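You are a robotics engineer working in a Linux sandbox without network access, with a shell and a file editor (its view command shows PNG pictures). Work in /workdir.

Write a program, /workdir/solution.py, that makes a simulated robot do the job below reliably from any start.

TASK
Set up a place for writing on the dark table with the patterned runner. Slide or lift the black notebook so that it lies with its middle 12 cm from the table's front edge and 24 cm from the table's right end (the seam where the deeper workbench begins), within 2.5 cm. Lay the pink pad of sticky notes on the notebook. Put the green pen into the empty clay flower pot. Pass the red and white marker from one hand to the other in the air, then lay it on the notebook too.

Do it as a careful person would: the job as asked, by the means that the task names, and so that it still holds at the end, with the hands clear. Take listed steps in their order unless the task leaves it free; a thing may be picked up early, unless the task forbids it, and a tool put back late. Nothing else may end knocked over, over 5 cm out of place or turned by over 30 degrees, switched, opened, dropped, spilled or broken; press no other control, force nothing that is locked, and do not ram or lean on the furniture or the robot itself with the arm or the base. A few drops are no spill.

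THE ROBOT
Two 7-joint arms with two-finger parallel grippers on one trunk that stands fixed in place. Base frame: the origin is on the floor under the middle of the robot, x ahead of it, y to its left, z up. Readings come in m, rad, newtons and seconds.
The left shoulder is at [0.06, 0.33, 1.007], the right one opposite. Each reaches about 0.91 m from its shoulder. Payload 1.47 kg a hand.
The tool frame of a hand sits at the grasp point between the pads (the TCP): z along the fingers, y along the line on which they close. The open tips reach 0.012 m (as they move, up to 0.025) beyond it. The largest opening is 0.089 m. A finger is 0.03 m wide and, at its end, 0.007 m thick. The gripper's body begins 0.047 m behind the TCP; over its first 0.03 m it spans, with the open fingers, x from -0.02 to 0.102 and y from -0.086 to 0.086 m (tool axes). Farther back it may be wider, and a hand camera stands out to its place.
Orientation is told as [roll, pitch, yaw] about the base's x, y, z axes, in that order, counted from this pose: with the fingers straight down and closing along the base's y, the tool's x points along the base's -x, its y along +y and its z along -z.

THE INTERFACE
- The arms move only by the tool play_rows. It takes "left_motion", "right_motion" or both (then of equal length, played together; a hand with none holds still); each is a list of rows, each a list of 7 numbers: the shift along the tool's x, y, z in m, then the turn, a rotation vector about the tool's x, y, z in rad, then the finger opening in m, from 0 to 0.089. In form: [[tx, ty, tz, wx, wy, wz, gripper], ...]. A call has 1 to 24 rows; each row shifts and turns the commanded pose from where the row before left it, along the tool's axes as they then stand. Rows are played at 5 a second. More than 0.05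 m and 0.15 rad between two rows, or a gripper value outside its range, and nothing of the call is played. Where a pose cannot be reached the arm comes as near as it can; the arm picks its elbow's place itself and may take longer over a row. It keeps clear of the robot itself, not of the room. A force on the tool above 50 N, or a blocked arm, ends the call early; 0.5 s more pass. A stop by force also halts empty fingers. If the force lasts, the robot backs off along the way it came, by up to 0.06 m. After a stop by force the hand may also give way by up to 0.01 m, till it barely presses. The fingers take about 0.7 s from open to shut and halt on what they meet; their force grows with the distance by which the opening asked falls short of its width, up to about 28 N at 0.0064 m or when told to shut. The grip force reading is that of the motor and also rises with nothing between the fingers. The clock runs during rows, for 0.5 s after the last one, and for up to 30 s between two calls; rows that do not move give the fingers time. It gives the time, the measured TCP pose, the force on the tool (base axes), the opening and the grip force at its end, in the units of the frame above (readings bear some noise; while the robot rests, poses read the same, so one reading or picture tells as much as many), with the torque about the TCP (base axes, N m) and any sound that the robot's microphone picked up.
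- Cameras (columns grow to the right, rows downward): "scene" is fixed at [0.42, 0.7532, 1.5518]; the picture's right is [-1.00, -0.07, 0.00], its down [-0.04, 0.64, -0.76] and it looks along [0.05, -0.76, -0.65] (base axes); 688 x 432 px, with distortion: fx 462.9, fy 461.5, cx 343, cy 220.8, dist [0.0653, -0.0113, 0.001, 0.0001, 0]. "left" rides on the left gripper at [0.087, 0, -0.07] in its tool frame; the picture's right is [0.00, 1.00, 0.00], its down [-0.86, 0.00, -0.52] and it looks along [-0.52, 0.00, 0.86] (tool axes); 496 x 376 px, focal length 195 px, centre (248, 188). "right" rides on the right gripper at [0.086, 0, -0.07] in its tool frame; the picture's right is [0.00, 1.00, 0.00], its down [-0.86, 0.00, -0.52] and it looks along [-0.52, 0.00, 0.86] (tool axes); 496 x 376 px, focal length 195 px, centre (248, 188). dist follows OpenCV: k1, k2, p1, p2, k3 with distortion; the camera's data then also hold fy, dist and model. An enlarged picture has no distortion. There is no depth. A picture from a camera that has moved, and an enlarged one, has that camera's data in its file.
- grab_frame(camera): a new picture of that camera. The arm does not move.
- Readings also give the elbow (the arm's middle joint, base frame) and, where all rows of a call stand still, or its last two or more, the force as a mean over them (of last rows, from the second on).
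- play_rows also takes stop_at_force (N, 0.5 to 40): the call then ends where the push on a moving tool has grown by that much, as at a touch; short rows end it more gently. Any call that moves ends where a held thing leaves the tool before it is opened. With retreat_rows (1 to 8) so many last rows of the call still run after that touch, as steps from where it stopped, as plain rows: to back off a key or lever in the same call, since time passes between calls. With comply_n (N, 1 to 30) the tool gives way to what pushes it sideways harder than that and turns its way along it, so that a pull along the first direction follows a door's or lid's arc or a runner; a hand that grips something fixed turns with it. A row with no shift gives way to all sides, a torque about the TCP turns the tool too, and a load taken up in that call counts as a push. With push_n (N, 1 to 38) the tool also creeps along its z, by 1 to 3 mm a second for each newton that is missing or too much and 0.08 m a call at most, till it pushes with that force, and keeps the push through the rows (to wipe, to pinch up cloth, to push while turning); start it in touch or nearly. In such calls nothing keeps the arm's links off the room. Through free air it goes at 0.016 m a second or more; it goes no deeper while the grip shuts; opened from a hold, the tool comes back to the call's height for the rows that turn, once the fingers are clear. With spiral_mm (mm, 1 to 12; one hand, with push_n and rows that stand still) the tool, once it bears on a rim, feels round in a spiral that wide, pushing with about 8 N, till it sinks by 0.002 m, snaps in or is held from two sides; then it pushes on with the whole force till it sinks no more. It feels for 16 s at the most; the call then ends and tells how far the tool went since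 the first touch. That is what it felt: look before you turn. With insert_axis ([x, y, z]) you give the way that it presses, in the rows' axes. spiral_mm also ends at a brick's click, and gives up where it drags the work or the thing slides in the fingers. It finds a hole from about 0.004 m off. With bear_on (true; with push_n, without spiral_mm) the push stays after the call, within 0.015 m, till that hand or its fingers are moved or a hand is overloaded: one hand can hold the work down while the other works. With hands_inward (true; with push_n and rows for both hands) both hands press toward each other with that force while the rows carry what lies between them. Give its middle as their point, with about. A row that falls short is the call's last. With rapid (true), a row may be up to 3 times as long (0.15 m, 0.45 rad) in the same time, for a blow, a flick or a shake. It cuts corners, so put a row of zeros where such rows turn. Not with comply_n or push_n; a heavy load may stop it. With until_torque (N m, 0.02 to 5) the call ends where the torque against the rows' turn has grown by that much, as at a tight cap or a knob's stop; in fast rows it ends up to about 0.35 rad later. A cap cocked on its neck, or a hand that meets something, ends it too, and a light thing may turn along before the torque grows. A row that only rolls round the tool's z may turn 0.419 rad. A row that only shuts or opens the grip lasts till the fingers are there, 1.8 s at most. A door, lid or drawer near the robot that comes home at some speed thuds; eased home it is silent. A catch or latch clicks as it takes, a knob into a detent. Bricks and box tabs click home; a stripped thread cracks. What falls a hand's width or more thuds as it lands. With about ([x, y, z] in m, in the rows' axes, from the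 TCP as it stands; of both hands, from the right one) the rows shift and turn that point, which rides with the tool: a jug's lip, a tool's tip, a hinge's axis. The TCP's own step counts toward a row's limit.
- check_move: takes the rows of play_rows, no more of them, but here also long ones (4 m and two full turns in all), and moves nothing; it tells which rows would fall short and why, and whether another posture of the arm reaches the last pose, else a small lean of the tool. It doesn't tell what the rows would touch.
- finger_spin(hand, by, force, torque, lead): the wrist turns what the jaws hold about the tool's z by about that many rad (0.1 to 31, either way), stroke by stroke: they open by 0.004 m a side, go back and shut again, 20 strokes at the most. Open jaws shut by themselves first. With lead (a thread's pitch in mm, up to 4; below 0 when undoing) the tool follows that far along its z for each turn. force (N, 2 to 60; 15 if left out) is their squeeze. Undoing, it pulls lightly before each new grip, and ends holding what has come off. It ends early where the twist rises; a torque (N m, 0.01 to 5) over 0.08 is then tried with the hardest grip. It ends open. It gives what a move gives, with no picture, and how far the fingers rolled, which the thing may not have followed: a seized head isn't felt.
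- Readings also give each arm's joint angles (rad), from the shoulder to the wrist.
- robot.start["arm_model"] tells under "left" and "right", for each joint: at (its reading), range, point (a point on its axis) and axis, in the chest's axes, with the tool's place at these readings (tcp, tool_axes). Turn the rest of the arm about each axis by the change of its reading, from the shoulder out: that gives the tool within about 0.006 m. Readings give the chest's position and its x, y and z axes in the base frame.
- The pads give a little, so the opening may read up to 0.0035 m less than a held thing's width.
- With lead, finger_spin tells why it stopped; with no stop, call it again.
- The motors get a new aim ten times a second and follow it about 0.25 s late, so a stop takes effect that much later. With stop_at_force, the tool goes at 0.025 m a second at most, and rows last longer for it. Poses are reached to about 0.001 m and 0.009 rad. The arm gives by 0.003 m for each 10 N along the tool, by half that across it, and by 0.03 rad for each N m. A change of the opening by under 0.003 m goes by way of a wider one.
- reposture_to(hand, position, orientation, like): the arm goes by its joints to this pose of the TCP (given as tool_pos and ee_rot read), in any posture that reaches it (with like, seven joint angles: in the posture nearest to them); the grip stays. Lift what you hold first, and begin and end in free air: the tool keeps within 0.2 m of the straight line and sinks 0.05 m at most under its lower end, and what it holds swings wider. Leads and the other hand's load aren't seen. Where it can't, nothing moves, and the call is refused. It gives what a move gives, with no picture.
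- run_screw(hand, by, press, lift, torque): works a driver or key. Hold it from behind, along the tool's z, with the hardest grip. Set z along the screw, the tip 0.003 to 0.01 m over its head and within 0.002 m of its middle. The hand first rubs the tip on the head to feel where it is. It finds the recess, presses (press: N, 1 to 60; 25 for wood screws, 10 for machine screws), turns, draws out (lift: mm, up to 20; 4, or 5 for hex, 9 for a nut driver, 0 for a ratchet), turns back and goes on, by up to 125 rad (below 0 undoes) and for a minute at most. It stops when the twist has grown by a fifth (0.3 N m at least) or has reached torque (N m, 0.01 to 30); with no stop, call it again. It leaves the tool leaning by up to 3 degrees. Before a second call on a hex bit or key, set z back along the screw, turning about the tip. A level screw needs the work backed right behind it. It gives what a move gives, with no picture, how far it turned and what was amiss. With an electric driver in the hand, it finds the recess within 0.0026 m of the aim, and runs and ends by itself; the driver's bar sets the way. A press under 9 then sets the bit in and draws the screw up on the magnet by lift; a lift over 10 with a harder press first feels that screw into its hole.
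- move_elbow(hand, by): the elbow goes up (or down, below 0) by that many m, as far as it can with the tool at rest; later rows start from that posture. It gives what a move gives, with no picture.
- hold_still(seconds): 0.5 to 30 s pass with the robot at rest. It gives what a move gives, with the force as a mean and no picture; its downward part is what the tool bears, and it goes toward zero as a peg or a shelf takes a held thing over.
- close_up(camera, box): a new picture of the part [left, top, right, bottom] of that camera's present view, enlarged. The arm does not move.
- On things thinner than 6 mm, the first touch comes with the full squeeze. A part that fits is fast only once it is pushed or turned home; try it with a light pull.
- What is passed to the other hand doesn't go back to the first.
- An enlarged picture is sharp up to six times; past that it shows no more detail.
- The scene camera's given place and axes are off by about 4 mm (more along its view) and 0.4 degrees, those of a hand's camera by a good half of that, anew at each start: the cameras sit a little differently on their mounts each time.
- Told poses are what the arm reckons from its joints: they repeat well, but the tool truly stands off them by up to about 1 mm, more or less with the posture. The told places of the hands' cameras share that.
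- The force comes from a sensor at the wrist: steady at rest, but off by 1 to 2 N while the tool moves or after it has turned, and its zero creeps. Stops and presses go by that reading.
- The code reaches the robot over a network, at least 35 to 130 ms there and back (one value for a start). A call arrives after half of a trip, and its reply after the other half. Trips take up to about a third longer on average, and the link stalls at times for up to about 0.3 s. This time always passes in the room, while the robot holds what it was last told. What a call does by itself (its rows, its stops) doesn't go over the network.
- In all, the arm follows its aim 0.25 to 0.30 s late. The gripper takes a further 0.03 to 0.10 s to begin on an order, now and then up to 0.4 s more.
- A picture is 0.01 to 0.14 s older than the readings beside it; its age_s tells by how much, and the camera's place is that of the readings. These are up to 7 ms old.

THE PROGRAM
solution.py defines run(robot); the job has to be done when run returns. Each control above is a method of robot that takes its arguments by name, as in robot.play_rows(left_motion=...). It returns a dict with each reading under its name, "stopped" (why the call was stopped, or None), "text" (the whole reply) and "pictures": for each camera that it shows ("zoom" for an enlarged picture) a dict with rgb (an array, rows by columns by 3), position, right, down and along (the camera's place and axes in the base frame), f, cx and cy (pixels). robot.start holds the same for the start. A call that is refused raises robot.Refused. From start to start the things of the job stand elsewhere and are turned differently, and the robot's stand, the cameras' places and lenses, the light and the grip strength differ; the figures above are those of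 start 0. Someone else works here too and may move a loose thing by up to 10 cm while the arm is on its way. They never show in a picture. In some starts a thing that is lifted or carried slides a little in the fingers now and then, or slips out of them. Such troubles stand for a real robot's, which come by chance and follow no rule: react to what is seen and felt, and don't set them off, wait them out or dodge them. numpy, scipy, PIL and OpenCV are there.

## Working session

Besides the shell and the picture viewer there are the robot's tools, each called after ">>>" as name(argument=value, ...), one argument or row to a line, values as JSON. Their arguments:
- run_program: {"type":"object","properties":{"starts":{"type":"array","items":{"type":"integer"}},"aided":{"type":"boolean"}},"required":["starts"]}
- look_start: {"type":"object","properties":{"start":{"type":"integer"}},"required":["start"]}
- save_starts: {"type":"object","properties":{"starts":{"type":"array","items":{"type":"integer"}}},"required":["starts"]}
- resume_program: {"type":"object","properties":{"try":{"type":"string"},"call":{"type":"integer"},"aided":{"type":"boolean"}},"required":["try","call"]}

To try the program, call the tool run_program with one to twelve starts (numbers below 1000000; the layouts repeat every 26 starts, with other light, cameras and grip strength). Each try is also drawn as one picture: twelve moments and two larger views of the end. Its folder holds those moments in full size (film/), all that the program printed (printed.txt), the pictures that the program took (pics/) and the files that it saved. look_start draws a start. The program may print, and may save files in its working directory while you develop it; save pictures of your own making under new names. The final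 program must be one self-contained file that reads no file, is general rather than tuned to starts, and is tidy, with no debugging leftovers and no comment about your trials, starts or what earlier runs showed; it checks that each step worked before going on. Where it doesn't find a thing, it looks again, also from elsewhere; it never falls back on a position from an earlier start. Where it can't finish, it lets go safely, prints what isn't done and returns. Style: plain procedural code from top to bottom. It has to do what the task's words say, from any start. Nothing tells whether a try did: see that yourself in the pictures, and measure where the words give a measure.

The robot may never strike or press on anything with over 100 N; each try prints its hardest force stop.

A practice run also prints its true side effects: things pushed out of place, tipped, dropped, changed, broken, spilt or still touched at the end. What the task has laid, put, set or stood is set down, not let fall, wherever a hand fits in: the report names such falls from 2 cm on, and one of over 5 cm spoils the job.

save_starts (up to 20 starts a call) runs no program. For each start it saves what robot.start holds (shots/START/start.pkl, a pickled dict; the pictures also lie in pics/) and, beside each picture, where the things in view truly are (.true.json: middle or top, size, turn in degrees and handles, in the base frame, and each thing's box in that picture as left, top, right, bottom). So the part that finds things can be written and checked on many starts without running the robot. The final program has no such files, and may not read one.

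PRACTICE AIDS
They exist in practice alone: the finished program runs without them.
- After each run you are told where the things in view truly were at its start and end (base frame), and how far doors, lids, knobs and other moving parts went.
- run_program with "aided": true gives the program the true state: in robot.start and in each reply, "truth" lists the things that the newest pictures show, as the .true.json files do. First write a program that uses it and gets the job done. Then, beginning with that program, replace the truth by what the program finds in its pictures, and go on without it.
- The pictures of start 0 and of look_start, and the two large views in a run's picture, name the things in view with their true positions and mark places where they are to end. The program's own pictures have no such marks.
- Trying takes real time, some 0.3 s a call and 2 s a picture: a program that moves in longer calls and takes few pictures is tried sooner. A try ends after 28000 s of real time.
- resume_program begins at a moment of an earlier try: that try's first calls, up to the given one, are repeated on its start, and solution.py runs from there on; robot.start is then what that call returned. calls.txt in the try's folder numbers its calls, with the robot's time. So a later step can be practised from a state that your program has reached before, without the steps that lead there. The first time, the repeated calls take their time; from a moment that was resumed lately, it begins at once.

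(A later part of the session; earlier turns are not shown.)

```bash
def take_hold(w, hand, thing):
    """Shut the fingers on a thing and note how it sits in the hand."""
    set_fingers(w, hand, max(SIZE[thing["name"]][1] - 0.014, 0.0), 3)
    pose = pose_of(w, hand)
    axes = tool_axes(pose)
    along = thing["along"] if thing["name"] != "pad" else toward(pose[3])
    w["held"][hand] = {"name": thing["name"], "middle": (thing["middle"] - pose[:3]) @ axes * [1, 0, 1],
                       "along": unit(along @ axes * [1, 0, 1]), "across": Y}
    check_hold(w, hand)


def pick_up(w, hand, name):
    """Find a thing, look again from just over it, grip it and lift it a little."""
    thing = find(w, name, hand)
    offset, turn, roll, pitch = choose_grip(w, hand, thing, snap(w, hand))
    pose = unwound(hand, grip_pose(thing, offset, heading(thing["along"]) + turn, roll, pitch))
    travel(w, hand, drawn_in(hand, shifted(pose, 0.15 * UP)))
    picture = snap(w, hand)
    for other in set(w["things"]) - {"notebook"}:
        spot(w, picture, other, w["things"][other]["middle"]) or spot(w, picture, other)
    over = drawn_in(hand, shifted(pose, 0.045 * UP))
    w["opening"][hand] = WIDE if clearance(w, hand, over, WIDE) > 0.012 else GRIPS[name][1]
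    travel(w, hand, over)
    seen = spot(w, snap(w, hand), name, thing["middle"])
    now = w["things"][name]
    period = 90 if name == "pad" else 360
    turned = (heading(now["along"]) - heading(thing["along"]) + period / 2) % period - period / 2
    if not seen or np.linalg.norm(now["middle"] - thing["middle"]) > 0.012 or abs(turned) > 10:
        raise RuntimeError(f"the {name} is no longer where it was")
    pose = unwound(hand, grip_pose(now, offset, pose[3] + turned, roll, pitch))
    w["opening"][hand] = GRIPS[name][1]
    glide(w, hand, [shifted(pose, 0.022 * UP)], 0.008)
    if feel(w, hand, pose):
        if pose_of(w, hand)[2] > pose[2] + 0.003:
            glide(w, hand, [over])
            raise RuntimeError(f"a finger met something beside the {name}")
        glide(w, hand, [shifted(pose_of(w, hand), 0.0015 * UP)])
    try:
        take_hold(w, hand, now)
    except RuntimeError:
        set_fingers(w, hand, GRIPS[name][1])
        glide(w, hand, [over])
        raise
    del w["things"][name]
    glide(w, hand, [drawn_in(hand, shifted(pose, 0.04 * UP))], 0.01)


def let_go(w, hand):
    """Open the fingers slowly and just enough, and note where the thing is left."""
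    load, w["held"][hand] = w["held"][hand], None
    name, pose = load["name"], pose_of(w, hand)
    set_fingers(w, hand, GRIPS[name][1], 5)
    middle = placed(pose, load["middle"])[0]
    return {"name": name, "middle": middle, "foot": middle[2] - SIZE[name][2] / 2,
            "along": toward(heading(tool_axes(pose) @ load["along"]))}


def lay_down(w, hand, places, foot, ignore=()):
    """Lay what the hand holds level at the best of the places (point, direction, cost)."""
    load = w["held"][hand]
    name = load["name"]
    level = np.degrees(np.arctan(load["along"][2] / load["along"][0]))
    tilts = [(roll, 0) for roll in range(-25, 26, 5)] if name != "pad" else \
        list(itertools.product((-4, 0, 4), (-10, -5, 0, 5, 10)))
    poses, costs = [], []
    for (point, direction, cost), turn, (roll, pitch) in itertools.product(
            places, range(0, 360, 90 if name == "pad" else 180), tilts):
        pose = pose_with(load["middle"], np.r_[point[:2], foot + SIZE[name][2] / 2],
                         direction + turn, roll, level + pitch)
        poses.append(pose)
        costs.append(cost + np.hypot(roll, pitch) / (5 if name == "pad" else 15))
    pose = easiest(w, hand, poses, costs, GRIPS[name][1], ignore)
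    travel(w, hand, drawn_in(hand, shifted(pose, 0.025 * UP)))
    if not feel(w, hand, shifted(pose, -0.006 * UP), 3) and not feel(w, hand, shifted(pose, -0.025 * UP), 3):
        raise RuntimeError(f"there is nothing under the {name}")
    glide(w, hand, [shifted(pose_of(w, hand), 0.0015 * UP)])
    thing = let_go(w, hand)
    glide(w, hand, [shifted(pose_of(w, hand), -0.05 * tool_axes(pose)[:, 2])], 0.012)
    w["things"][name] = thing


def on_notebook(w, back, left):
    """A point on the cover, counted from its middle, and the cover's direction."""
    notebook = w["things"]["notebook"]
    along = notebook["along"] * np.sign(notebook["along"][0])
    return notebook["middle"] + back * along + left * np.cross(UP, along), heading(along)


# --------------------------------------------------------------- the steps

def notebook_goal(w):
    return w["corner"] + w["table axes"] @ [FROM_FRONT, FROM_END, LEVEL["notebook"]]


def notebook_is_placed(w, within=0.01):
    return np.linalg.norm((find(w, "notebook")["middle"] - notebook_goal(w))[:2]) < within


def notebook_track(w, notebook):
    """Poses of the notebook's middle on the roomiest way to its goal, ending square to the table."""
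    start = np.r_[notebook["middle"], heading(notebook["along"]), 0, 0]
    turn = (heading(w["table axes"][:, 0]) - start[3] + 90) % 180 - 90
    end = np.r_[notebook_goal(w), start[3] + turn, 0, 0]
    back, left, _ = w["table axes"].T
    others = [thing for name, thing in w["things"].items() if name != "notebook" and not under(w, thing)]
    points = np.vstack([outline(thing) if thing["name"] != "pot" else
                        [thing["middle"] + 0.043 * toward(angle) for angle in range(0, 360, 20)] for thing in others])
    best = (-np.inf, None)
    for lane, (leave, join) in itertools.product((0.085, 0.07, 0.05, 0.035), ((0.4, 0.7), (0.05, 0.85), (0.05, 1))):
        corners = [start + share * (end - start) for share in (leave, join)]
        corners = [shifted(pose, (lane - (pose[:3] - w["corner"]) @ back) * back) for pose in corners]
        for track in ([start, end], [start] + corners + [end]):
            steps = steps_through(track, 0.01, 3)
            gaps = [outside({"name": "notebook", "middle": pose[:3], "along": toward(pose[3])}, points).min()
                    for pose in steps]
            merit = -np.sum(ramp(np.array(gaps), 0.02, -0.03) ** 2) - 0.002 * len(steps)
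            if merit > best[0]:
                best = (merit, np.vstack([start, steps]))
    return best[1]


def slide_notebook(w):
    """Press two fingertips on the cover, clear of its band, and draw it along."""
    notebook = find(w, "notebook", "right")
    track = notebook_track(w, notebook)
    spread, choices = 0.075, []
    for hand, aside, turn in itertools.product(SHOULDER, (0, -0.02, 0.02, -0.04, 0.04), (0, 180)):
        poses = np.array([shifted(pose, aside * toward(pose[3] + 90) + (tip_length(spread) + 0.001) * UP)
                          for pose in track]) + [0, 0, 0, turn, 0, 0]
        poses[:, 3] += unwound(hand, poses[0])[3] - poses[0, 3]
        good = in_reach(hand, poses) & (clearance(w, hand, poses, spread, ("notebook", "hand")) > 0.004)
        count = np.argmin(np.r_[good, False])
        choices.append((count - 10 * abs(aside) - 0.5 * (hand == "left"), hand, poses[:count]))
    _, hand, poses = max(choices, key=lambda choice: choice[0])
    if len(poses) < 2:
        raise RuntimeError("no hand can get at the notebook")
    park(w, OTHER[hand])
    w["opening"][hand] = spread
    travel(w, hand, drawn_in(hand, shifted(poses[0], 0.13 * UP)))
    if (not spot(w, snap(w, hand), "notebook", notebook["middle"])
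            or np.linalg.norm(w["things"]["notebook"]["middle"] - notebook["middle"]) > 0.012):
        raise RuntimeError("the notebook is no longer where it was")
    glide(w, hand, [shifted(poses[0], 0.015 * UP)])
    if not feel(w, hand, shifted(poses[0], -0.008 * UP), 3):
        glide(w, hand, [shifted(poses[0], 0.04 * UP)])
        raise RuntimeError("the fingers did not meet the notebook")
    w["touch"] = pose_of(w, hand)[2] - tip_length(spread)
    try:
        w["reading"] = w["robot"].play_rows(**{hand + "_motion": [[0.0] * 6 + [spread]] * 2}, push_n=11)
        poses[:, 2] = pose_of(w, hand)[2]
        glide(w, hand, poses[1:], 0.012, push_n=11)
    finally:
        pose = pose_of(w, hand)
        w["things"]["notebook"]["middle"] = notebook["middle"] + (pose - poses[0])[:3] * [1, 1, 0]
        glide(w, hand, [shifted(pose, 0.01 * UP), drawn_in(hand, shifted(pose, 0.05 * UP))], 0.02)


def lay_pad(w):
    find(w, "notebook")
    hand = "left"
    pick_up(w, hand, "pad")
    places = []
    for back, left, turn in itertools.product((-0.005, -0.02), (0.05, 0.056), (0, -20, 20, 45)):
        point, direction = on_notebook(w, back, left)
        places.append((point, direction + turn, abs(turn) / 20 - 10 * back + 10 * left))
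    lay_down(w, hand, places, w["corner"][2] + SIZE["notebook"][2], ("notebook",))


def lies_on_notebook(w, name):
    notebook = find(w, "notebook")
    if not spot(w, snap(w, nearer_hand(notebook["middle"])), name):
        return False
    thing = w["things"][name]
    return bool(under(w, thing)) and outside(notebook, outline(thing)).max() < 0.012


def pad_is_laid(w):
    return lies_on_notebook(w, "pad")


def stand_pen(w):
    """Grip the pen near one end, tip the hand over and lower the other end to the pot's floor."""
    hand = "left"
    pot = find(w, "pot", hand)
    w["pen in pot"] = False
    pick_up(w, hand, "pen")
    load = w["held"][hand]
    free = load["along"] * np.sign(load["along"] @ load["middle"])
    end = load["middle"] + free * SIZE["pen"][0] / 2
    floor = np.r_[pot["middle"][:2], pot["foot"] + 0.008]
    poses, costs = [], []
    for yaw, pitch in itertools.product(range(0, 360, 10), range(-80, 81, 4)):
        down = tool_axes(np.array([0, 0, 0, yaw, 0, pitch])) @ free
        lean = np.degrees(np.arccos(-down[2]))
        if 12 < lean < 28:
            poses.append(pose_with(end, floor + 0.018 * unit(down * [1, 1, 0]), yaw, 0, pitch))
            costs.append(abs(pitch) / 40)
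    overs = [shifted(pose, 0.115 * UP) for pose in poses]
    roomy = ranked(w, hand, overs, costs, 0.01)
    order = [n for n in ranked(w, hand, poses, costs, 0.025, ("pen",)) if n in roomy]
    if not order:
        raise RuntimeError("the hand cannot get over the pot")
    pose, over = unwound(hand, [poses[order[0]], overs[order[0]]])
    travel(w, hand, over)
    feel(w, hand, shifted(pose, -0.008 * UP), 3)
    if pose_of(w, hand)[2] > pose[2] + 0.025:
        glide(w, hand, [over], 0.015)
        raise RuntimeError("the pen did not go down into the pot")
    glide(w, hand, [shifted(pose_of(w, hand), 0.002 * UP)])
    let_go(w, hand)
    glide(w, hand, [shifted(pose_of(w, hand), 0.015 * UP - 0.03 * tool_axes(pose)[:, 2]),
                    shifted(pose, 0.08 * UP - 0.06 * tool_axes(pose)[:, 2])], 0.012)
    w["pen in pot"] = True


def pen_is_in_pot(w):
    pot = find(w, "pot")
    picture = snap(w, nearer_hand(pot["middle"]))
    rgb, _ = flat_view(picture, pot["middle"], (X, Y), (50, 50), 0.001)
    mouth = np.hypot(*np.mgrid[-50:51, -50:51]) < 50
    w["pen in pot"] = cues(rgb, 0.001)["green"][mouth].sum() > 60
    return w["pen in pot"]


def receiving_pose(giver_pose, middle, along, roll, turn):
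    """The pose in which the other hand takes the marker's free end."""
    free = along * np.sign(along @ (middle - giver_pose[:3]))
    ahead = free if turn == 0 else -free
    closing = Rotation.from_rotvec(np.radians(roll) * ahead).apply(unit(np.cross(UP, ahead)))
    angles = Rotation.from_matrix(np.column_stack([ahead, closing, np.cross(ahead, closing)])).as_euler("ZXY", True)
    return pose_with((tip_length(SIZE["marker"][1]) - 0.008) * UP, middle + 0.036 * free, *angles)


def pass_marker(w, giver):
    """Hold the marker level between the arms, look at it from the other hand, and take it over."""
    taker, load = OTHER[giver], w["held"][giver]
    aside = 1 if giver == "right" else -1
    plans = []
    for back, left, height, yaw, turn in itertools.product((0.13, 0.17), (0, -0.06, 0.06), (0.1, 0.14, 0.19),
                                                           range(0, 360, 15), (0, 180)):
        if abs(toward(yaw)[0]) < 0.8:
            continue
        middle = notebook_goal(w) + w["table axes"] @ [back - FROM_FRONT, left, height]
        level = np.degrees(np.arctan(load["along"][2] / load["along"][0]))
        give = unwound(giver, pose_with(load["middle"], middle, yaw, 50 * aside * np.sign(toward(yaw)[0]), level))
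        along = tool_axes(give) @ load["along"]
        ahead = along * np.sign(along @ (middle - give[:3])) * (1 if turn == 0 else -1)
        roll = -50 * aside * np.sign(ahead[0])
        take = unwound(taker, receiving_pose(give, middle, along, roll, turn))
        ready = shifted(take, -0.07 * tool_axes(take)[:, 2])
        if in_reach(giver, give, 2) and in_reach(taker, np.array([take, ready]), 2).all():
            gap = min(clearance(w, giver, give, 0.04, ("hand",)),
                      clearance(w, taker, np.array([take, ready]), WIDE, ("hand",)).min())
            plans.append((10 * ramp(gap, 0.025, 0) + 10 * height + 3 * abs(left) + abs(toward(yaw)[1])
                          + 0.5 * (turn == 0), give, ready, roll, turn))
    if not plans:
        raise RuntimeError("the hands have no place to meet")
    _, give, ready, roll, turn = min(plans, key=lambda plan: plan[0])
    travel(w, giver, give)
    w["opening"][taker] = WIDE
    travel(w, taker, shifted(ready, -0.06 * tool_axes(ready)[:, 2]))
    glide(w, taker, [ready])
    give = pose_of(w, giver)
    axes = tool_axes(give)
    seen = locate(snap(w, taker), "marker", placed(give, load["middle"])[0], (0.035, 0.035),
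                  (axes[:, 0], axes[:, 2]), 0.7)
    check_hold(w, giver)
    if not seen:
        raise RuntimeError("the marker is not to be seen in the hand")
    take = unwound(taker, receiving_pose(give, seen["middle"], seen["along"], roll, turn))
    w["opening"][taker] = 0.05
    glide(w, taker, [shifted(take, -0.03 * tool_axes(take)[:, 2])], 0.012)
    if feel(w, taker, take, 5):
        glide(w, taker, [ready], 0.015)
        raise RuntimeError("the fingers met something on their way to the marker")
    take_hold(w, taker, seen)
    let_go(w, giver)
    glide(w, giver, [shifted(give, -0.09 * axes[:, 2])], 0.015)
    check_hold(w, taker)
    w["marker hand"] = taker
    park(w, giver)


def lay_marker(w):
    find(w, "notebook")
    if w["marker hand"]:
        pick_up(w, w["marker hand"], "marker")
    else:
        pick_up(w, "right", "marker")
        pass_marker(w, "right")
    places = []
    for left, turn in itertools.product((-0.025, -0.04, -0.055), (0, -15, 15)):
        point, direction = on_notebook(w, 0, left)
        places.append((point, direction + turn, abs(turn) / 30 + 20 * abs(left + 0.04)))
    lay_down(w, w["marker hand"], places, w["corner"][2] + SIZE["notebook"][2], ("notebook",))


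def marker_is_laid(w):
    return bool(w["marker hand"]) and lies_on_notebook(w, "marker")


def free_hands(w):
    """Set down on a free part of the table whatever is still held, and park both hands."""
    for hand in sorted(SHOULDER, key=lambda side: bool(w["held"][side])):
        if w["held"][hand]:
            here = pose_of(w, hand)[:3]
            points = [w["corner"] + w["table axes"] @ [back, left, 0]
                      for back in (0.1, 0.16, 0.25) for left in np.arange(0.1, 0.72 if back < 0.2 else 0.4, 0.05)]
            lay_down(w, hand, [(point, direction, 3 * np.linalg.norm(point - here))
                               for point in points for direction in (0, 90)], w["corner"][2])
        park(w, hand)


STEPS = [
    ("slide the notebook to its place", slide_notebook, notebook_is_placed),
    ("lay the pad on the notebook", lay_pad, pad_is_laid),
    ("put the pen into the pot", stand_pen, pen_is_in_pot),
    ("pass the marker over and lay it on the notebook", lay_marker, marker_is_laid),
]


def carry_out(w, text, action, check):
    """Do a step until its check holds, a few times at most."""
    for _ in range(5):
        try:
            free_hands(w) if any(w["held"].values()) else None
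            action(w)
            if check(w):
                return True
            print(f"Trying again to {text}: it does not look done")
        except (RuntimeError, w["robot"].Refused) as trouble:
            print(f"Trying again to {text}: {trouble}")
    return False


def run(robot):
    w = {"robot": robot, "reading": robot.start, "things": {}, "pen in pot": False, "marker hand": None,
         "held": {"left": None, "right": None}, "opening": {"left": WIDE, "right": WIDE},
         "mount": {camera: np.zeros(6) for camera in ("left", "right", "scene")},
         "corner": np.array([0.45, -0.4, TABLE_HEIGHT]), "table axes": np.eye(3)}
    survey(w)
    for step in STEPS:
        if not carry_out(w, *step):
            print("Not done:", step[0])
    free_hands(w)
E
cat > src/z_debug.py <<'E'


# ======== development only ========
import pickle as _pk, time as _tm, traceback as _tb
_L=open('log.txt','w'); _D={'d':0,'n':0,'T':{},'calls':0}
np.set_printoptions(precision=4,suppress=True,linewidth=250)
def _log(*a):
    _L.write('  '*_D['d']+' '.join(str(x) for x in a)+'\n'); _L.flush()
def _s(x):
    if isinstance(x,dict):
        if 'robot' in x: _D['w']=x; return ''
        if 'rgb' in x: return 'pic%s'%x.get('n')
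        return '{'+' '.join(_s(v) for k,v in x.items() if k!='across')+'}'
    if isinstance(x,(list,tuple)): return '('+' '.join(_s(v) for v in (x if len(x)<7 else x[-1:]))+')'
    if isinstance(x,np.ndarray):
        if x.ndim>1: return 'arr'
        return '['+' '.join(('%.4f' if i<3 or abs(x).max()<0.1 else '%.0f')%v for i,v in enumerate(x))+']'
    if isinstance(x,(float,np.floating)): return '%.4f'%x
    if callable(x): return ''
    return str(x)
def _wrap(name,one=False):
    f=globals()[name]
    def g(*a,**k):
        head=name+' '+' '.join(_s(x) for x in a)+(' '+str(k) if k else '')
        if not one: _log(head)
        _D['d']+=1
        try: r=f(*a,**k)
        except Exception as e:
            _D['d']-=1; _log('!!',head if one else name,repr(e)[:200]); raise
        _D['d']-=1
        if one: _log(head,'->',_s(r))
        elif r is not None: _log('  ->',_s(r))
        return r
    globals()[name]=g
_snap=snap
def snap(w,camera):
    p=_snap(w,camera); _D['n']+=1; p['n']=_D['n']
    _pk.dump(dict(p,truth=dict(_D['T']),reading={k:v for k,v in w['reading'].items() if k!='pictures'},held=w['held']),open('p%03d.pkl'%_D['n'],'wb')); _log('snap',camera,_D['n']); return p
for _n in 'travel glide find pick_up lay_down survey carry_out pass_marker let_go take_hold park swing set_fingers free_hands'.split(): _wrap(_n)
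for _n in 'locate mount_error table_corner choose_grip'.split(): _wrap(_n,True)
class _R:
    def __init__(s,r): s._r=r; s.start=r.start; s.Refused=r.Refused
    def __getattr__(s,n):
        def f(**k):
            r=getattr(s._r,n)(**k); _D['calls']+=1
            h='left' if 'left_motion' in k or k.get('hand')=='left' else 'right'
            if 'time_s' in r: _log('#%d'%_D['calls'],'t',r['time_s'],r[h+'_tool_pos'],'w',r[h+'_grip_width'],'F',r[h+'_ft_force'],'q',np.round(r[h+'_joint angles'],1).tolist(),(r['stopped'] or '')[:75])
            elif n=='check_move' and 'short' in r['text']: _log('#%d'%_D['calls'],r['text'][:200])
            for t in r.get('truth',[]):
                if t['name'] in('black notebook','sticky notes','pen','marker pen','clay plant pot') and _D['T'].get(t['name'])!=t:
                    _D['T'][t['name']]=t; _log('TRUE',t['name'],t['centre'],t['yaw'],t['tilt'])
            return r
        return f
_run=run
def run(robot):
    t=_tm.time()
    try: _run(_R(robot))
    except Exception: _log(_tb.format_exc()); raise
    _log('real',_tm.time()-t,'touch',_D['w'].get('touch'))
E
cat > build.sh <<'E'
#!/bin/sh
cd /workdir
if [ "$1" = final ]; then cat src/[a-y]_*.py > solution.py; else cat src/[a-z]_*.py > solution.py; fi
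python3 -m py_compile solution.py && wc -l solution.py
E
chmod +x build.sh; ./build.sh
```

```text
1157 solution.py
```

>>> run_program(
  starts=[0],
  aided=true,
)

```text
start 0: the program ran to its end; ended at 343 s after 242 calls; force stops 0; side effects: none; picture: runs/007_start0/film.png
truly, at the start (base frame, m): black notebook middle [0.5, 0.121, 0.909], turned 0.0 degrees; dark table top top [0.54, -0.17, 0.9], turned -90.0 degrees; sticky notes middle [0.681, 0.14, 0.905], turned 1.0 degrees; pen middle [0.61, 0.344, 0.905], turned 41.0 degrees; clay plant pot middle [0.7, 0.03, 0.95], turned -90.0 degrees; marker pen middle [0.706, -0.145, 0.909], turned -115.0 degrees; notebook cover middle [0.501, 0.121, 0.917], turned to -0.0 degrees (shut 0.0, open 178.0); elastic band middle [0.552, 0.121, 0.918], slid to -0.0 (shut 0.0, open 0.029); hex driver middle [0.566, 0.443, 0.908], turned -86.0 degrees
truly, at the end (base frame, m): black notebook middle [0.572, -0.152, 0.909], turned 0.0 degrees; dark table top top [0.54, -0.17, 0.9], turned -90.0 degrees; sticky notes middle [0.569, -0.102, 0.923], turned 0.0 degrees; pen middle [0.707, 0.016, 0.965], turned 105.0 degrees; clay plant pot middle [0.7, 0.03, 0.95], turned -90.0 degrees; marker pen middle [0.573, -0.188, 0.927], turned 0.0 degrees; hex driver middle [0.566, 0.443, 0.908], turned -86.0 degrees; hex driver middle [0.565, 0.461, 0.908], turned -88.0 degrees; hex driver middle [0.564, 0.481, 0.908], turned -88.0 degrees; bottle opener middle [0.505, -0.346, 0.906], turned -146.0 degrees; red battery lead middle [0.72, 0.42, 0.992]; black battery lead middle [0.725, 0.419, 0.995]; pack A yellow plug middle [0.722, 0.476, 0.992], turned 7.0 degrees; pack A white balance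 plug middle [0.72, 0.434, 0.978], turned 15.0 degrees; balance lead middle [0.726, 0.41, 0.979]; notebook cover middle [0.573, -0.152, 0.917], turned to -0.0 degrees (shut 0.0, open 178.0)
truly, parts that move: notebook cover turns from 0 (shut) to 178 (open) degrees: -0 at the start, -0 to -0 on the way, -0 at the end; elastic band slides from 0 (shut) to 29 (open) mm: -0 at the start, -0 to 0.9 on the way, 0.9 at the end; carton outer flap turns from 0 (shut) to 110 (open) degrees: 112 at the start, 112 to 112 on the way, 112 at the end; carton inner flap turns from 0 (shut) to 110 (open) degrees: 122 at the start, 107 to 122 on the way, 122 at the end; toadstool garden turns from 0 (shut) to 360 (open) degrees: -0 at the start, -0 to -0 on the way, -0 at the end; key ring turns from -5 (shut) to 150 (open) degrees: -0.5 at the start, -0.5 to -0.5 on the way, -0.5 at the end; carton inner flap turns from 0 (shut) to 110 (open) degrees: 122 at the start, 122 to 122 on the way, 122 at the end; carton inner flap turns from 0 (shut) to 110 (open) degrees: 107 at the start, 107 to 107 on the way, 107 at the end
Trying again to slide the notebook to its place: it does not look done
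Trying again to slide the notebook to its place: it does not look done
Trying again to put the pen into the pot: the pen is not in the left hand
Trying again to pass the marker over and lay it on the notebook: the left hand finds no clear way
```

View /workdir/runs/007_start0/film.png

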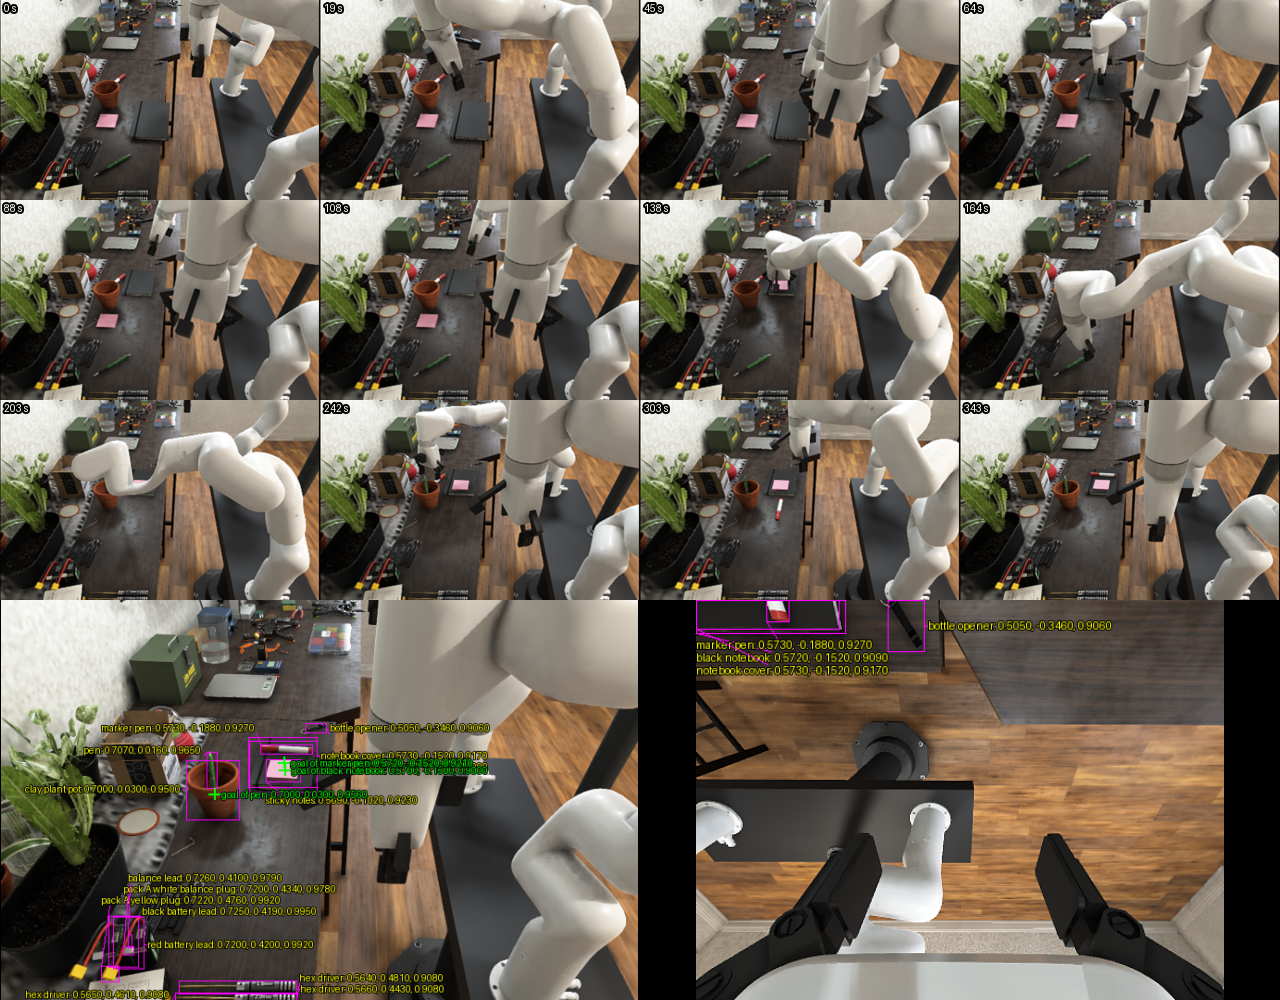

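```bash
cd /workdir/runs/007_start0; wc -l log.txt; grep -E -e 'TRUE|!!|carry_out|table_corner|mount_err|real|choose_grip|short' -e 'locate.*notebook' log.txt | sed 's/^ *//' | cut -c1-170 | head -70
```

```text
747 log.txt
TRUE black notebook [0.5, 0.121, 0.909] 0.0 0
TRUE sticky notes [0.681, 0.14, 0.905] 1.0 0
TRUE pen [0.61, 0.344, 0.905] 41.0 0
TRUE clay plant pot [0.7, 0.03, 0.95] -90.0 0
TRUE marker pen [0.706, -0.145, 0.909] -115.0 0
mount_error (pic1 pic2 pic3 pic4) -> [0.0004 0.0012 0.0022 -0.0004 -0.0019 -0.0022]
mount_error (pic5 pic6 pic7 pic8) -> [0.0003 0.0027 0.0028 -0.0067 0.0009 -0.0066]
table_corner (pic8) -> ([0.4525 -0.3909 0.9000] arr)
locate picNone notebook [0.6519 0.0094 0.9170] (0.2200 0.5200) -> {notebook [0.4997 0.1092 0.9170] [1.0000 -0.0084 0.0000] 0.6397}
locate pic5 notebook [0.4997 0.1092 0.9170] (0.0400 0.0400) -> {notebook [0.5005 0.1220 0.9170] [1.0000 0.0084 0.0000] 0.7153}
carry_out  slide the notebook to its place  
locate pic9 notebook [0.5005 0.1220 0.9170] (0.0400 0.0400) -> {notebook [0.5005 0.1220 0.9170] [1.0000 0.0000 0.0000] 0.6802}
locate pic10 notebook [0.5005 0.1220 0.9170] (0.0400 0.0400) -> {notebook [0.4995 0.1212 0.9170] [1.0000 0.0000 0.0000] 0.7597}
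TRUE black notebook [0.555, -0.074, 0.909] 0.0 0
TRUE black notebook [0.565, -0.106, 0.909] 0.0 0
TRUE black notebook [0.568, -0.114, 0.909] 0.0 0
locate pic11 notebook [0.5723 -0.1453 0.9170] (0.0400 0.0400) -> {notebook [0.5677 -0.1145 0.9170] [1.0000 0.0000 0.0000] 0.6745}
locate pic12 notebook [0.5677 -0.1145 0.9170] (0.0400 0.0400) -> {notebook [0.5511 -0.1137 0.9170] [1.0000 0.0084 0.0000] 0.6013}
locate pic13 notebook [0.5511 -0.1137 0.9170] (0.0400 0.0400) -> {notebook [0.5405 -0.1137 0.9170] [1.0000 -0.0084 0.0000] 0.6858}
TRUE black notebook [0.587, -0.144, 0.909] 0.0 0
locate pic14 notebook [0.5720 -0.1470 0.9170] (0.0400 0.0400) -> {notebook [0.5878 -0.1440 0.9170] [1.0000 0.0000 0.0000] 0.6873}
locate pic15 notebook [0.5878 -0.1440 0.9170] (0.0400 0.0400) -> {notebook [0.5878 -0.1432 0.9170] [1.0000 0.0000 0.0000] 0.6838}
locate pic16 notebook [0.5878 -0.1432 0.9170] (0.0400 0.0400) -> {notebook [0.5870 -0.1440 0.9170] [1.0000 -0.0084 0.0000] 0.6712}
TRUE black notebook [0.577, -0.148, 0.909] 1.0 0
locate pic17 notebook [0.5758 -0.1496 0.9170] (0.0400 0.0400) -> {notebook [0.5774 -0.1480 0.9170] [1.0000 0.0084 0.0000] 0.6802}
carry_out  lay the pad on the notebook  
locate pic18 notebook [0.5774 -0.1480 0.9170] (0.0400 0.0400) -> {notebook [0.5782 -0.1480 0.9170] [1.0000 0.0084 0.0000] 0.7124}
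choose_grip  left {pad [0.6803 0.1412 0.9080] [0.9991 0.0419 0.0000] 0.9650 0.9000} pic20 -> (0.0000 270 0 -14)
TRUE sticky notes [0.68, 0.14, 0.944] 1.0 0
TRUE sticky notes [0.574, -0.099, 0.945] 1.0 1
TRUE sticky notes [0.573, -0.099, 0.923] 1.0 0
TRUE sticky notes [0.573, -0.099, 0.925] 1.0 0
TRUE sticky notes [0.573, -0.099, 0.923] 1.0 0
locate pic23 notebook [0.5782 -0.1480 0.9170] (0.0400 0.0400) -> {notebook [0.5774 -0.1480 0.9170] [1.0000 0.0084 0.0000] 0.6282}
carry_out  put the pen into the pot  
choose_grip  left {pen [0.6083 0.3474 0.9050] [0.7478 0.6639 0.0000] 0.8864 0.9000} pic27 -> (-0.0420 180 0 0)
TRUE pen [0.608, 0.347, 0.905] 42.0 9
TRUE pen [0.608, 0.346, 0.947] 42.0 8
TRUE pen [0.612, 0.346, 0.905] 41.0 179
!! glide RuntimeError('the pen is not in the left hand')
!! travel RuntimeError('the pen is not in the left hand')
choose_grip  left {pen [0.6129 0.3468 0.9050] [0.7478 0.6639 0.0000] 0.9525 0.9000} pic33 -> (-0.0420 180 0 0)
TRUE pen [0.613, 0.347, 0.905] 42.0 178
TRUE pen [0.612, 0.346, 0.946] 42.0 178
TRUE pen [0.63, 0.047, 1.088] 87.0 116
TRUE pen [0.698, 0.024, 1.087] 91.0 112
TRUE pen [0.698, 0.024, 0.991] 91.0 112
TRUE pen [0.698, 0.024, 0.974] 91.0 112
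TRUE pen [0.698, 0.024, 0.976] 91.0 112
TRUE pen [0.707, 0.016, 0.965] 105.0 68
carry_out  pass the marker over and lay it on the notebook  
locate pic38 notebook [0.5774 -0.1480 0.9170] (0.0400 0.0400) -> {notebook [0.5774 -0.1480 0.9170] [1.0000 0.0084 0.0000] 0.6508}
choose_grip  right {marker [0.7067 -0.1436 0.9090] [-0.4210 -0.9070 0.0000] 0.9197 0.9000} pic40 -> (-0.0400 180 0 -7)
TRUE marker pen [0.707, -0.146, 0.909] -115.0 1
TRUE marker pen [0.706, -0.146, 0.949] -115.0 0
TRUE marker pen [0.707, -0.146, 0.949] -115.0 0
TRUE marker pen [0.589, -0.213, 1.017] 0.0 50
TRUE marker pen [0.589, -0.213, 1.017] 0.0 50
TRUE marker pen [0.589, -0.212, 1.016] 0.0 50
TRUE marker pen [0.589, -0.212, 1.016] 0.0 50
TRUE marker pen [0.589, -0.213, 1.016] 0.0 50
TRUE marker pen [0.589, -0.213, 1.017] 1.0 50
TRUE marker pen [0.589, -0.213, 1.017] 1.0 50
!! travel RuntimeError('the left hand finds no clear way')
!! lay_down RuntimeError('the left hand finds no clear way')
TRUE marker pen [0.552, 0.061, 0.933] 90.0 100
TRUE marker pen [0.552, 0.06, 0.911] 90.0 100
TRUE marker pen [0.552, 0.06, 0.911] 90.0 100
TRUE marker pen [0.558, 0.06, 0.908] 90.0 145
locate pic44 notebook [0.5774 -0.1480 0.9170] (0.0400 0.0400) -> {notebook [0.5782 -0.1480 0.9170] [1.0000 0.0084 0.0000] 0.6463}
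```

```bash
cd /workdir && ls && cat build.sh && cat src/a_head.py src/b_see.py
```

```text
__pycache__
ba.pkl
ba.py
base.py
build.sh
data.py
grid.py
mont.py
pics
runs
shots
show.py
solution.py
src
start0
t1.py
t2.py
t3.py
t4.py
t5.py
#!/bin/sh
cd /workdir
if [ "$1" = final ]; then cat src/[a-y]_*.py > solution.py; else cat src/[a-z]_*.py > solution.py; fi
python3 -m py_compile solution.py && wc -l solution.py
"""Set up a place for writing on the dark table.

The hand cameras survey the table and find its front edge and right end. The
notebook is slid to its place under two fingertips, the pad is laid on it, the
pen is stood in the pot, and the marker is passed from the right hand to the
left and laid beside the pad. Each step is checked by eye before the next.

Lengths are in metres and angles in degrees. `w` is a dict that holds the
robot, its latest readings and what has been seen so far.
"""
import itertools

import cv2
import numpy as np
from scipy.optimize import least_squares
from scipy.spatial.transform import Rotation

# The job
TABLE_HEIGHT = 0.90
FROM_FRONT, FROM_END = 0.12, 0.24
SIZE = {
    "notebook": np.array([0.150, 0.211, 0.018]),
    "pad": np.array([0.076, 0.076, 0.010]),
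    "pen": np.array([0.142, 0.010, 0.010]),
    "marker": np.array([0.135, 0.018, 0.018]),
    "pot": np.array([0.110, 0.110, 0.100]),
}

X, Y, UP = np.eye(3)


def unit(vector):
    return vector / np.linalg.norm(vector)


def ramp(value, zero, one):
    """0 at `zero`, 1 at `one`, straight in between and flat outside."""
    return np.clip((value - zero) / (one - zero), 0, 1)


def heading(vector):
    return np.degrees(np.arctan2(vector[1], vector[0]))


def toward(angle):
    return np.array([np.cos(np.radians(angle)), np.sin(np.radians(angle)), 0.0])


# ---------------------------------------------------------------- pictures

# For each thing: the turns to try, and the least score that counts as seen.
SEARCH = {
    "front edge": (np.arange(-12, 13, 1.5), 0.4),
    "seam": (np.arange(-12, 13, 1.0), 0.35),
    "notebook": (np.arange(-90, 90, 3.0), 0.5),
    "pad": (np.arange(-45, 45, 7.5), 0.55),
    "pen": (np.arange(-180, 180, 5.0), 0.5),
    "marker": (np.arange(-180, 180, 7.5), 0.6),
    "pot": (np.zeros(1), 0.45),
}


def camera_axes(picture):
    return np.column_stack([picture["right"], picture["down"], picture["along"]])


def remounted(picture, mount):
    """The picture with its camera shifted and turned by the mount's error."""
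    axes = camera_axes(picture)
    right, down, along = (axes @ Rotation.from_rotvec(mount[3:]).as_matrix()).T
    return dict(picture, position=picture["position"] + axes @ mount[:3],
                right=right, down=down, along=along)


def mount_error(pictures):
    """The camera's error on its mount: rays to the same spot have to meet."""
    sift = cv2.SIFT_create(contrastThreshold=0.02)
    spots = []
    for picture in pictures:
        grey = cv2.cvtColor(picture["rgb"], cv2.COLOR_RGB2GRAY)
        keys, marks = sift.detectAndCompute(grey, None)
        rays = (np.array([key.pt for key in keys]) + 0.25 - [picture["cx"], picture["cy"]]) / picture["f"]
        off_hand = (rays[:, 1] < 0.09) | ((rays[:, 1] < 0.57) & (abs(rays[:, 0]) < 0.32))
        spots.append((np.c_[rays, np.ones(len(rays))][off_hand], marks[off_hand]))
    first, second, rays = [], [], []
    for i, j in itertools.combinations(range(len(pictures)), 2):
        for best, next_best in cv2.BFMatcher().knnMatch(spots[i][1], spots[j][1], k=2):
            if best.distance < 0.8 * next_best.distance:
                first.append(i)
                second.append(j)
                rays.append((spots[i][0][best.queryIdx], spots[j][0][best.trainIdx]))
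    rays = np.array(rays)
    mount = np.zeros(6)
    if len(rays) < 30:
        return mount

    def misses(mount):
        cameras = [remounted(picture, mount) for picture in pictures]
        axes = np.array([camera_axes(camera) for camera in cameras])
        places = np.array([camera["position"] for camera in cameras])
        a = np.einsum("nij,nj->ni", axes[first], rays[:, 0])
        b = np.einsum("nij,nj->ni", axes[second], rays[:, 1])
        base = places[second] - places[first]
        normal_a, normal_b = np.cross(base, a), np.cross(base, b)
        return pictures[0]["f"] * (normal_a * b).sum(1) / np.sqrt((normal_a ** 2 + normal_b ** 2).sum(1))

    for pixels in (8, 1.5, 0.8):
        good = abs(misses(mount)) < pixels
        mount = least_squares(lambda m: np.r_[misses(m)[good], m / 0.01], mount,
                              x_scale=0.001, loss="soft_l1", f_scale=0.3).x
    return mount


def pixels_of(picture, points):
    """Column and row of each point, and whether it falls inside the picture."""
    x, y, depth = np.moveaxis((points - picture["position"]) @ camera_axes(picture), -1, 0)
    x, y = x / np.maximum(depth, 1e-3), y / np.maximum(depth, 1e-3)
    square = np.minimum(x * x + y * y, 2)
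    k1, k2 = picture.get("dist", (0, 0))[:2]
    swell = 1 + square * (k1 + square * k2)
    column = picture["f"] * x * swell + picture["cx"] - 0.5
    row = picture.get("fy", picture["f"]) * y * swell + picture["cy"] - 0.5
    height, width = picture["rgb"].shape[:2]
    inside = (column > 2) & (column < width - 3) & (row > 2) & (row < height - 3)
    return column.astype(np.float32), row.astype(np.float32), inside


def flat_view(picture, centre, axes, half, cell):
    """The picture as it lies on a plane; rows run along axes[0], columns along axes[1]."""
    a, b = np.meshgrid(*(np.arange(-n, n + 1) * cell for n in half), indexing="ij")
    column, row, inside = pixels_of(picture, centre + a[..., None] * axes[0] + b[..., None] * axes[1])
    blur = 0.4 * cell * picture["f"] / np.linalg.norm(centre - picture["position"])
    rgb = cv2.GaussianBlur(picture["rgb"].astype(np.float32) / 255, (0, 0), max(blur, 0.6))
    return cv2.remap(rgb, column, row, cv2.INTER_LINEAR, borderMode=cv2.BORDER_REPLICATE), inside


def cues(rgb, cell):
    """Maps of the colours and edges by which the things are told apart."""
    hue, saturation, value = cv2.split(cv2.cvtColor(rgb, cv2.COLOR_RGB2HSV))
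    red, green, blue = cv2.split(rgb)

    def hue_near(middle, width):
        return ramp(abs((hue - middle + 180) % 360 - 180), 1.6 * width, width)

    def relief(kind, rows, columns):
        window = np.ones((2 * round(rows / cell) + 1, 2 * round(columns / cell) + 1), np.uint8)
        return cv2.morphologyEx(np.log(value + 0.03), kind, window)

    shade = np.log(cv2.GaussianBlur(rgb, (0, 0), 0.0012 / cell) + 0.03)
    down, across = np.gradient(shade, cell, axis=(0, 1))
    straight, skew = (down ** 2 - across ** 2).sum(2), (2 * down * across).sum(2)
    strength = np.hypot(straight, skew) + 15 ** 2
    pale = ramp(value, 0.35, 0.6) * ramp(saturation, 0.58, 0.45)
    return {
        "red": hue_near(-1, 9) * ramp(saturation, 0.3, 0.5) * ramp(value, 0.12, 0.3),
        "green": hue_near(120, 32) * ramp(saturation, 0.15, 0.35) * ramp(value, 0.06, 0.15),
        "clay": hue_near(18, 7) * ramp(saturation, 0.33, 0.48) * ramp(value, 0.15, 0.35),
        "white": ramp(value, 0.35, 0.6) * ramp(saturation, 0.3, 0.16),
        "glint": ramp(relief(cv2.MORPH_TOPHAT, 0.008, 0.008), 0.15, 0.6) * ramp(saturation, 0.55, 0.4),
        "pale": pale,
        "pink": pale * ramp(red + 2 * blue - 3 * green, 0.02, 0.12),
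        "warm": np.clip(shade[..., 0] - shade[..., 2], -0.2, 0.3),
        "wood": hue_near(30, 12) * ramp(saturation, 0.25, 0.45),
        "crack": ramp(relief(cv2.MORPH_BLACKHAT, 0, 0.004), 0.05, 0.25),
        "busy": ramp(np.sqrt(strength), 60, 160),
        "straight": straight / strength,
        "skew": skew / strength,
    }


def pattern(name, half, cell, angle):
    """The features of a thing turned by `angle`, each a list of (cue, weight, area)."""
    a, b = np.meshgrid(*(np.arange(-half, half + 1, dtype=np.float32) * cell,) * 2, indexing="ij")
    cos, sin, _ = map(float, toward(angle))
    u, v = a * cos + b * sin, b * cos - a * sin

    def between(value, low, high):
        return ramp(np.minimum(value - low, high - value), -cell / 2, cell / 2)

    def line(value):
        return between(value, -0.001, 0.001)

    def rod(cue, start, end, radius, weight=1.0):
        length = between(u, start, end)
        return [(cue, weight, length * ramp(abs(v), 1.3 * radius, 0.3 * radius)),
                (cue, -0.8 * weight, length * ramp(abs(v), radius, 2.5 * radius) * (abs(v) < 3 * radius))]

    if name == "front edge":
        length = abs(v) < 0.15
        return [[("edge", 1, length * line(u))],
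                [("wood", 1, length * between(u, -0.02, 0)), ("wood", -1, length * between(u, 0, 0.03))]]
    if name == "seam":
        length = abs(u) < 0.14
        return [[("crack", 1, length * line(v)), ("crack", -1, length * between(abs(v), 0.005, 0.012))]]
    if name == "notebook":
        wide, long = SIZE[name][:2] / 2
        out = np.maximum(abs(u) - wide, abs(v) - long)
        return ([[("edge", 1, line(u - side * wide) * (abs(v) < long))] for side in (-1, 1)]
                + [[("edge", -1, line(v - side * long) * (abs(u) < wide))] for side in (-1, 1)]
                + [[("warm", 4, between(out, 0.004, 0.02)), ("warm", -4, between(out, -0.018, -0.002)),
                    ("seen", 0.5, out < 0), ("busy", -0.5, between(out, -0.016, -0.006))]])
    if name == "pad":
        out = np.maximum(abs(u), abs(v)) - SIZE[name][0] / 2
        return [[("pink", 1, out < 0), ("pink", -0.7, between(out, 0.008, 0.016))],
                [("pale", 1, ramp(out, 0.003, -0.008) * (out > -0.014)),
                 ("pale", -0.8, ramp(out, -0.002, 0.01) * (out < 0.014))]]
    if name == "pen":
        beyond = between(abs(u + 0.021), 0.043, 0.065) * (abs(v) < 0.005)
        return [rod("green", -0.062, 0.02, 0.005, 0.75) + rod("glint", 0.054, 0.066, 0.003, 0.3)
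                + [("green", -0.5, beyond), ("glint", -0.3, between(u, 0.026, 0.048) * (abs(v) < 0.004))]]
    if name == "marker":
        beyond = between(abs(u), 0.074, 0.088) * (abs(v) < 0.015)
        return [rod("red", 0.02, 0.0675, 0.009, 0.75) + rod("red", -0.0675, -0.06, 0.009, 0.25)
                + [("red", -0.5, beyond)],
                rod("white", -0.06, 0.02, 0.009)]
    out = np.hypot(u, v) - SIZE["pot"][0] / 2
    return [[("clay", 1, between(out, -0.007, 0)), ("clay", -0.8, between(out, 0.001, 0.008))]]


def best_match(picture, name, centre, span, axes, angles, cell):
    """Slide and turn a thing's pattern over a plane: (score, middle, angle).

    The score is the geometric mean over its features, so that each has to show.
    """
    size = np.hypot(*SIZE[name][:2]) / 2 + 0.025 if name in SIZE else 0.155
    half = round(size / cell)
    slack = np.round(np.array(span) / cell).astype(int)
    rgb, inside = flat_view(picture, centre, axes, slack + half, cell)
    maps = {cue: (values * inside).astype(np.float32) for cue, values in dict(cues(rgb, cell), seen=1).items()}
    best = (-np.inf, centre, 0.0)
    for angle in angles:
        straight, skew, _ = map(float, toward(2 * angle))
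        maps["edge"] = straight * maps["straight"] + skew * maps["skew"]
        features = pattern(name, half, cell, angle)
        scores = 1.0
        for feature in features:
            kernels = {}
            for cue, weight, area in feature:
                kernels[cue] = kernels.get(cue, 0) + weight * area / area.sum()
            fit = sum(cv2.matchTemplate(maps[cue], kernel.astype(np.float32), cv2.TM_CCORR)
                      for cue, kernel in kernels.items())
            scores = scores * np.clip(fit, 0.01, 1.1) ** (1 / len(features))
        if scores.max() > best[0]:
            shift = (np.unravel_index(scores.argmax(), scores.shape) - slack) * cell
            best = (float(scores.max()), centre + shift @ np.array(axes), float(angle))
    return best


def locate(picture, name, centre, span, axes=(X, Y), share=1.0):
    """Find a thing on a plane within `span` of `centre`, or return None.

    `share` is the part of it that may be expected to show.
    """
    angles, least = SEARCH[name]
    _, middle, angle = best_match(picture, name, centre, span, axes, angles, 0.002 if name == "seam" else 0.003)
    nearby = angle + np.linspace(-0.8, 0.8, 11) * (angles[1] - angles[0]) if len(angles) > 1 else angles
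    score, middle, angle = best_match(picture, name, middle, (0.007, 0.007), axes, nearby, 0.0008)
    if score < least * share:
        return None
    return {"name": name, "middle": middle, "along": toward(angle)[:2] @ np.array(axes), "score": score}
```

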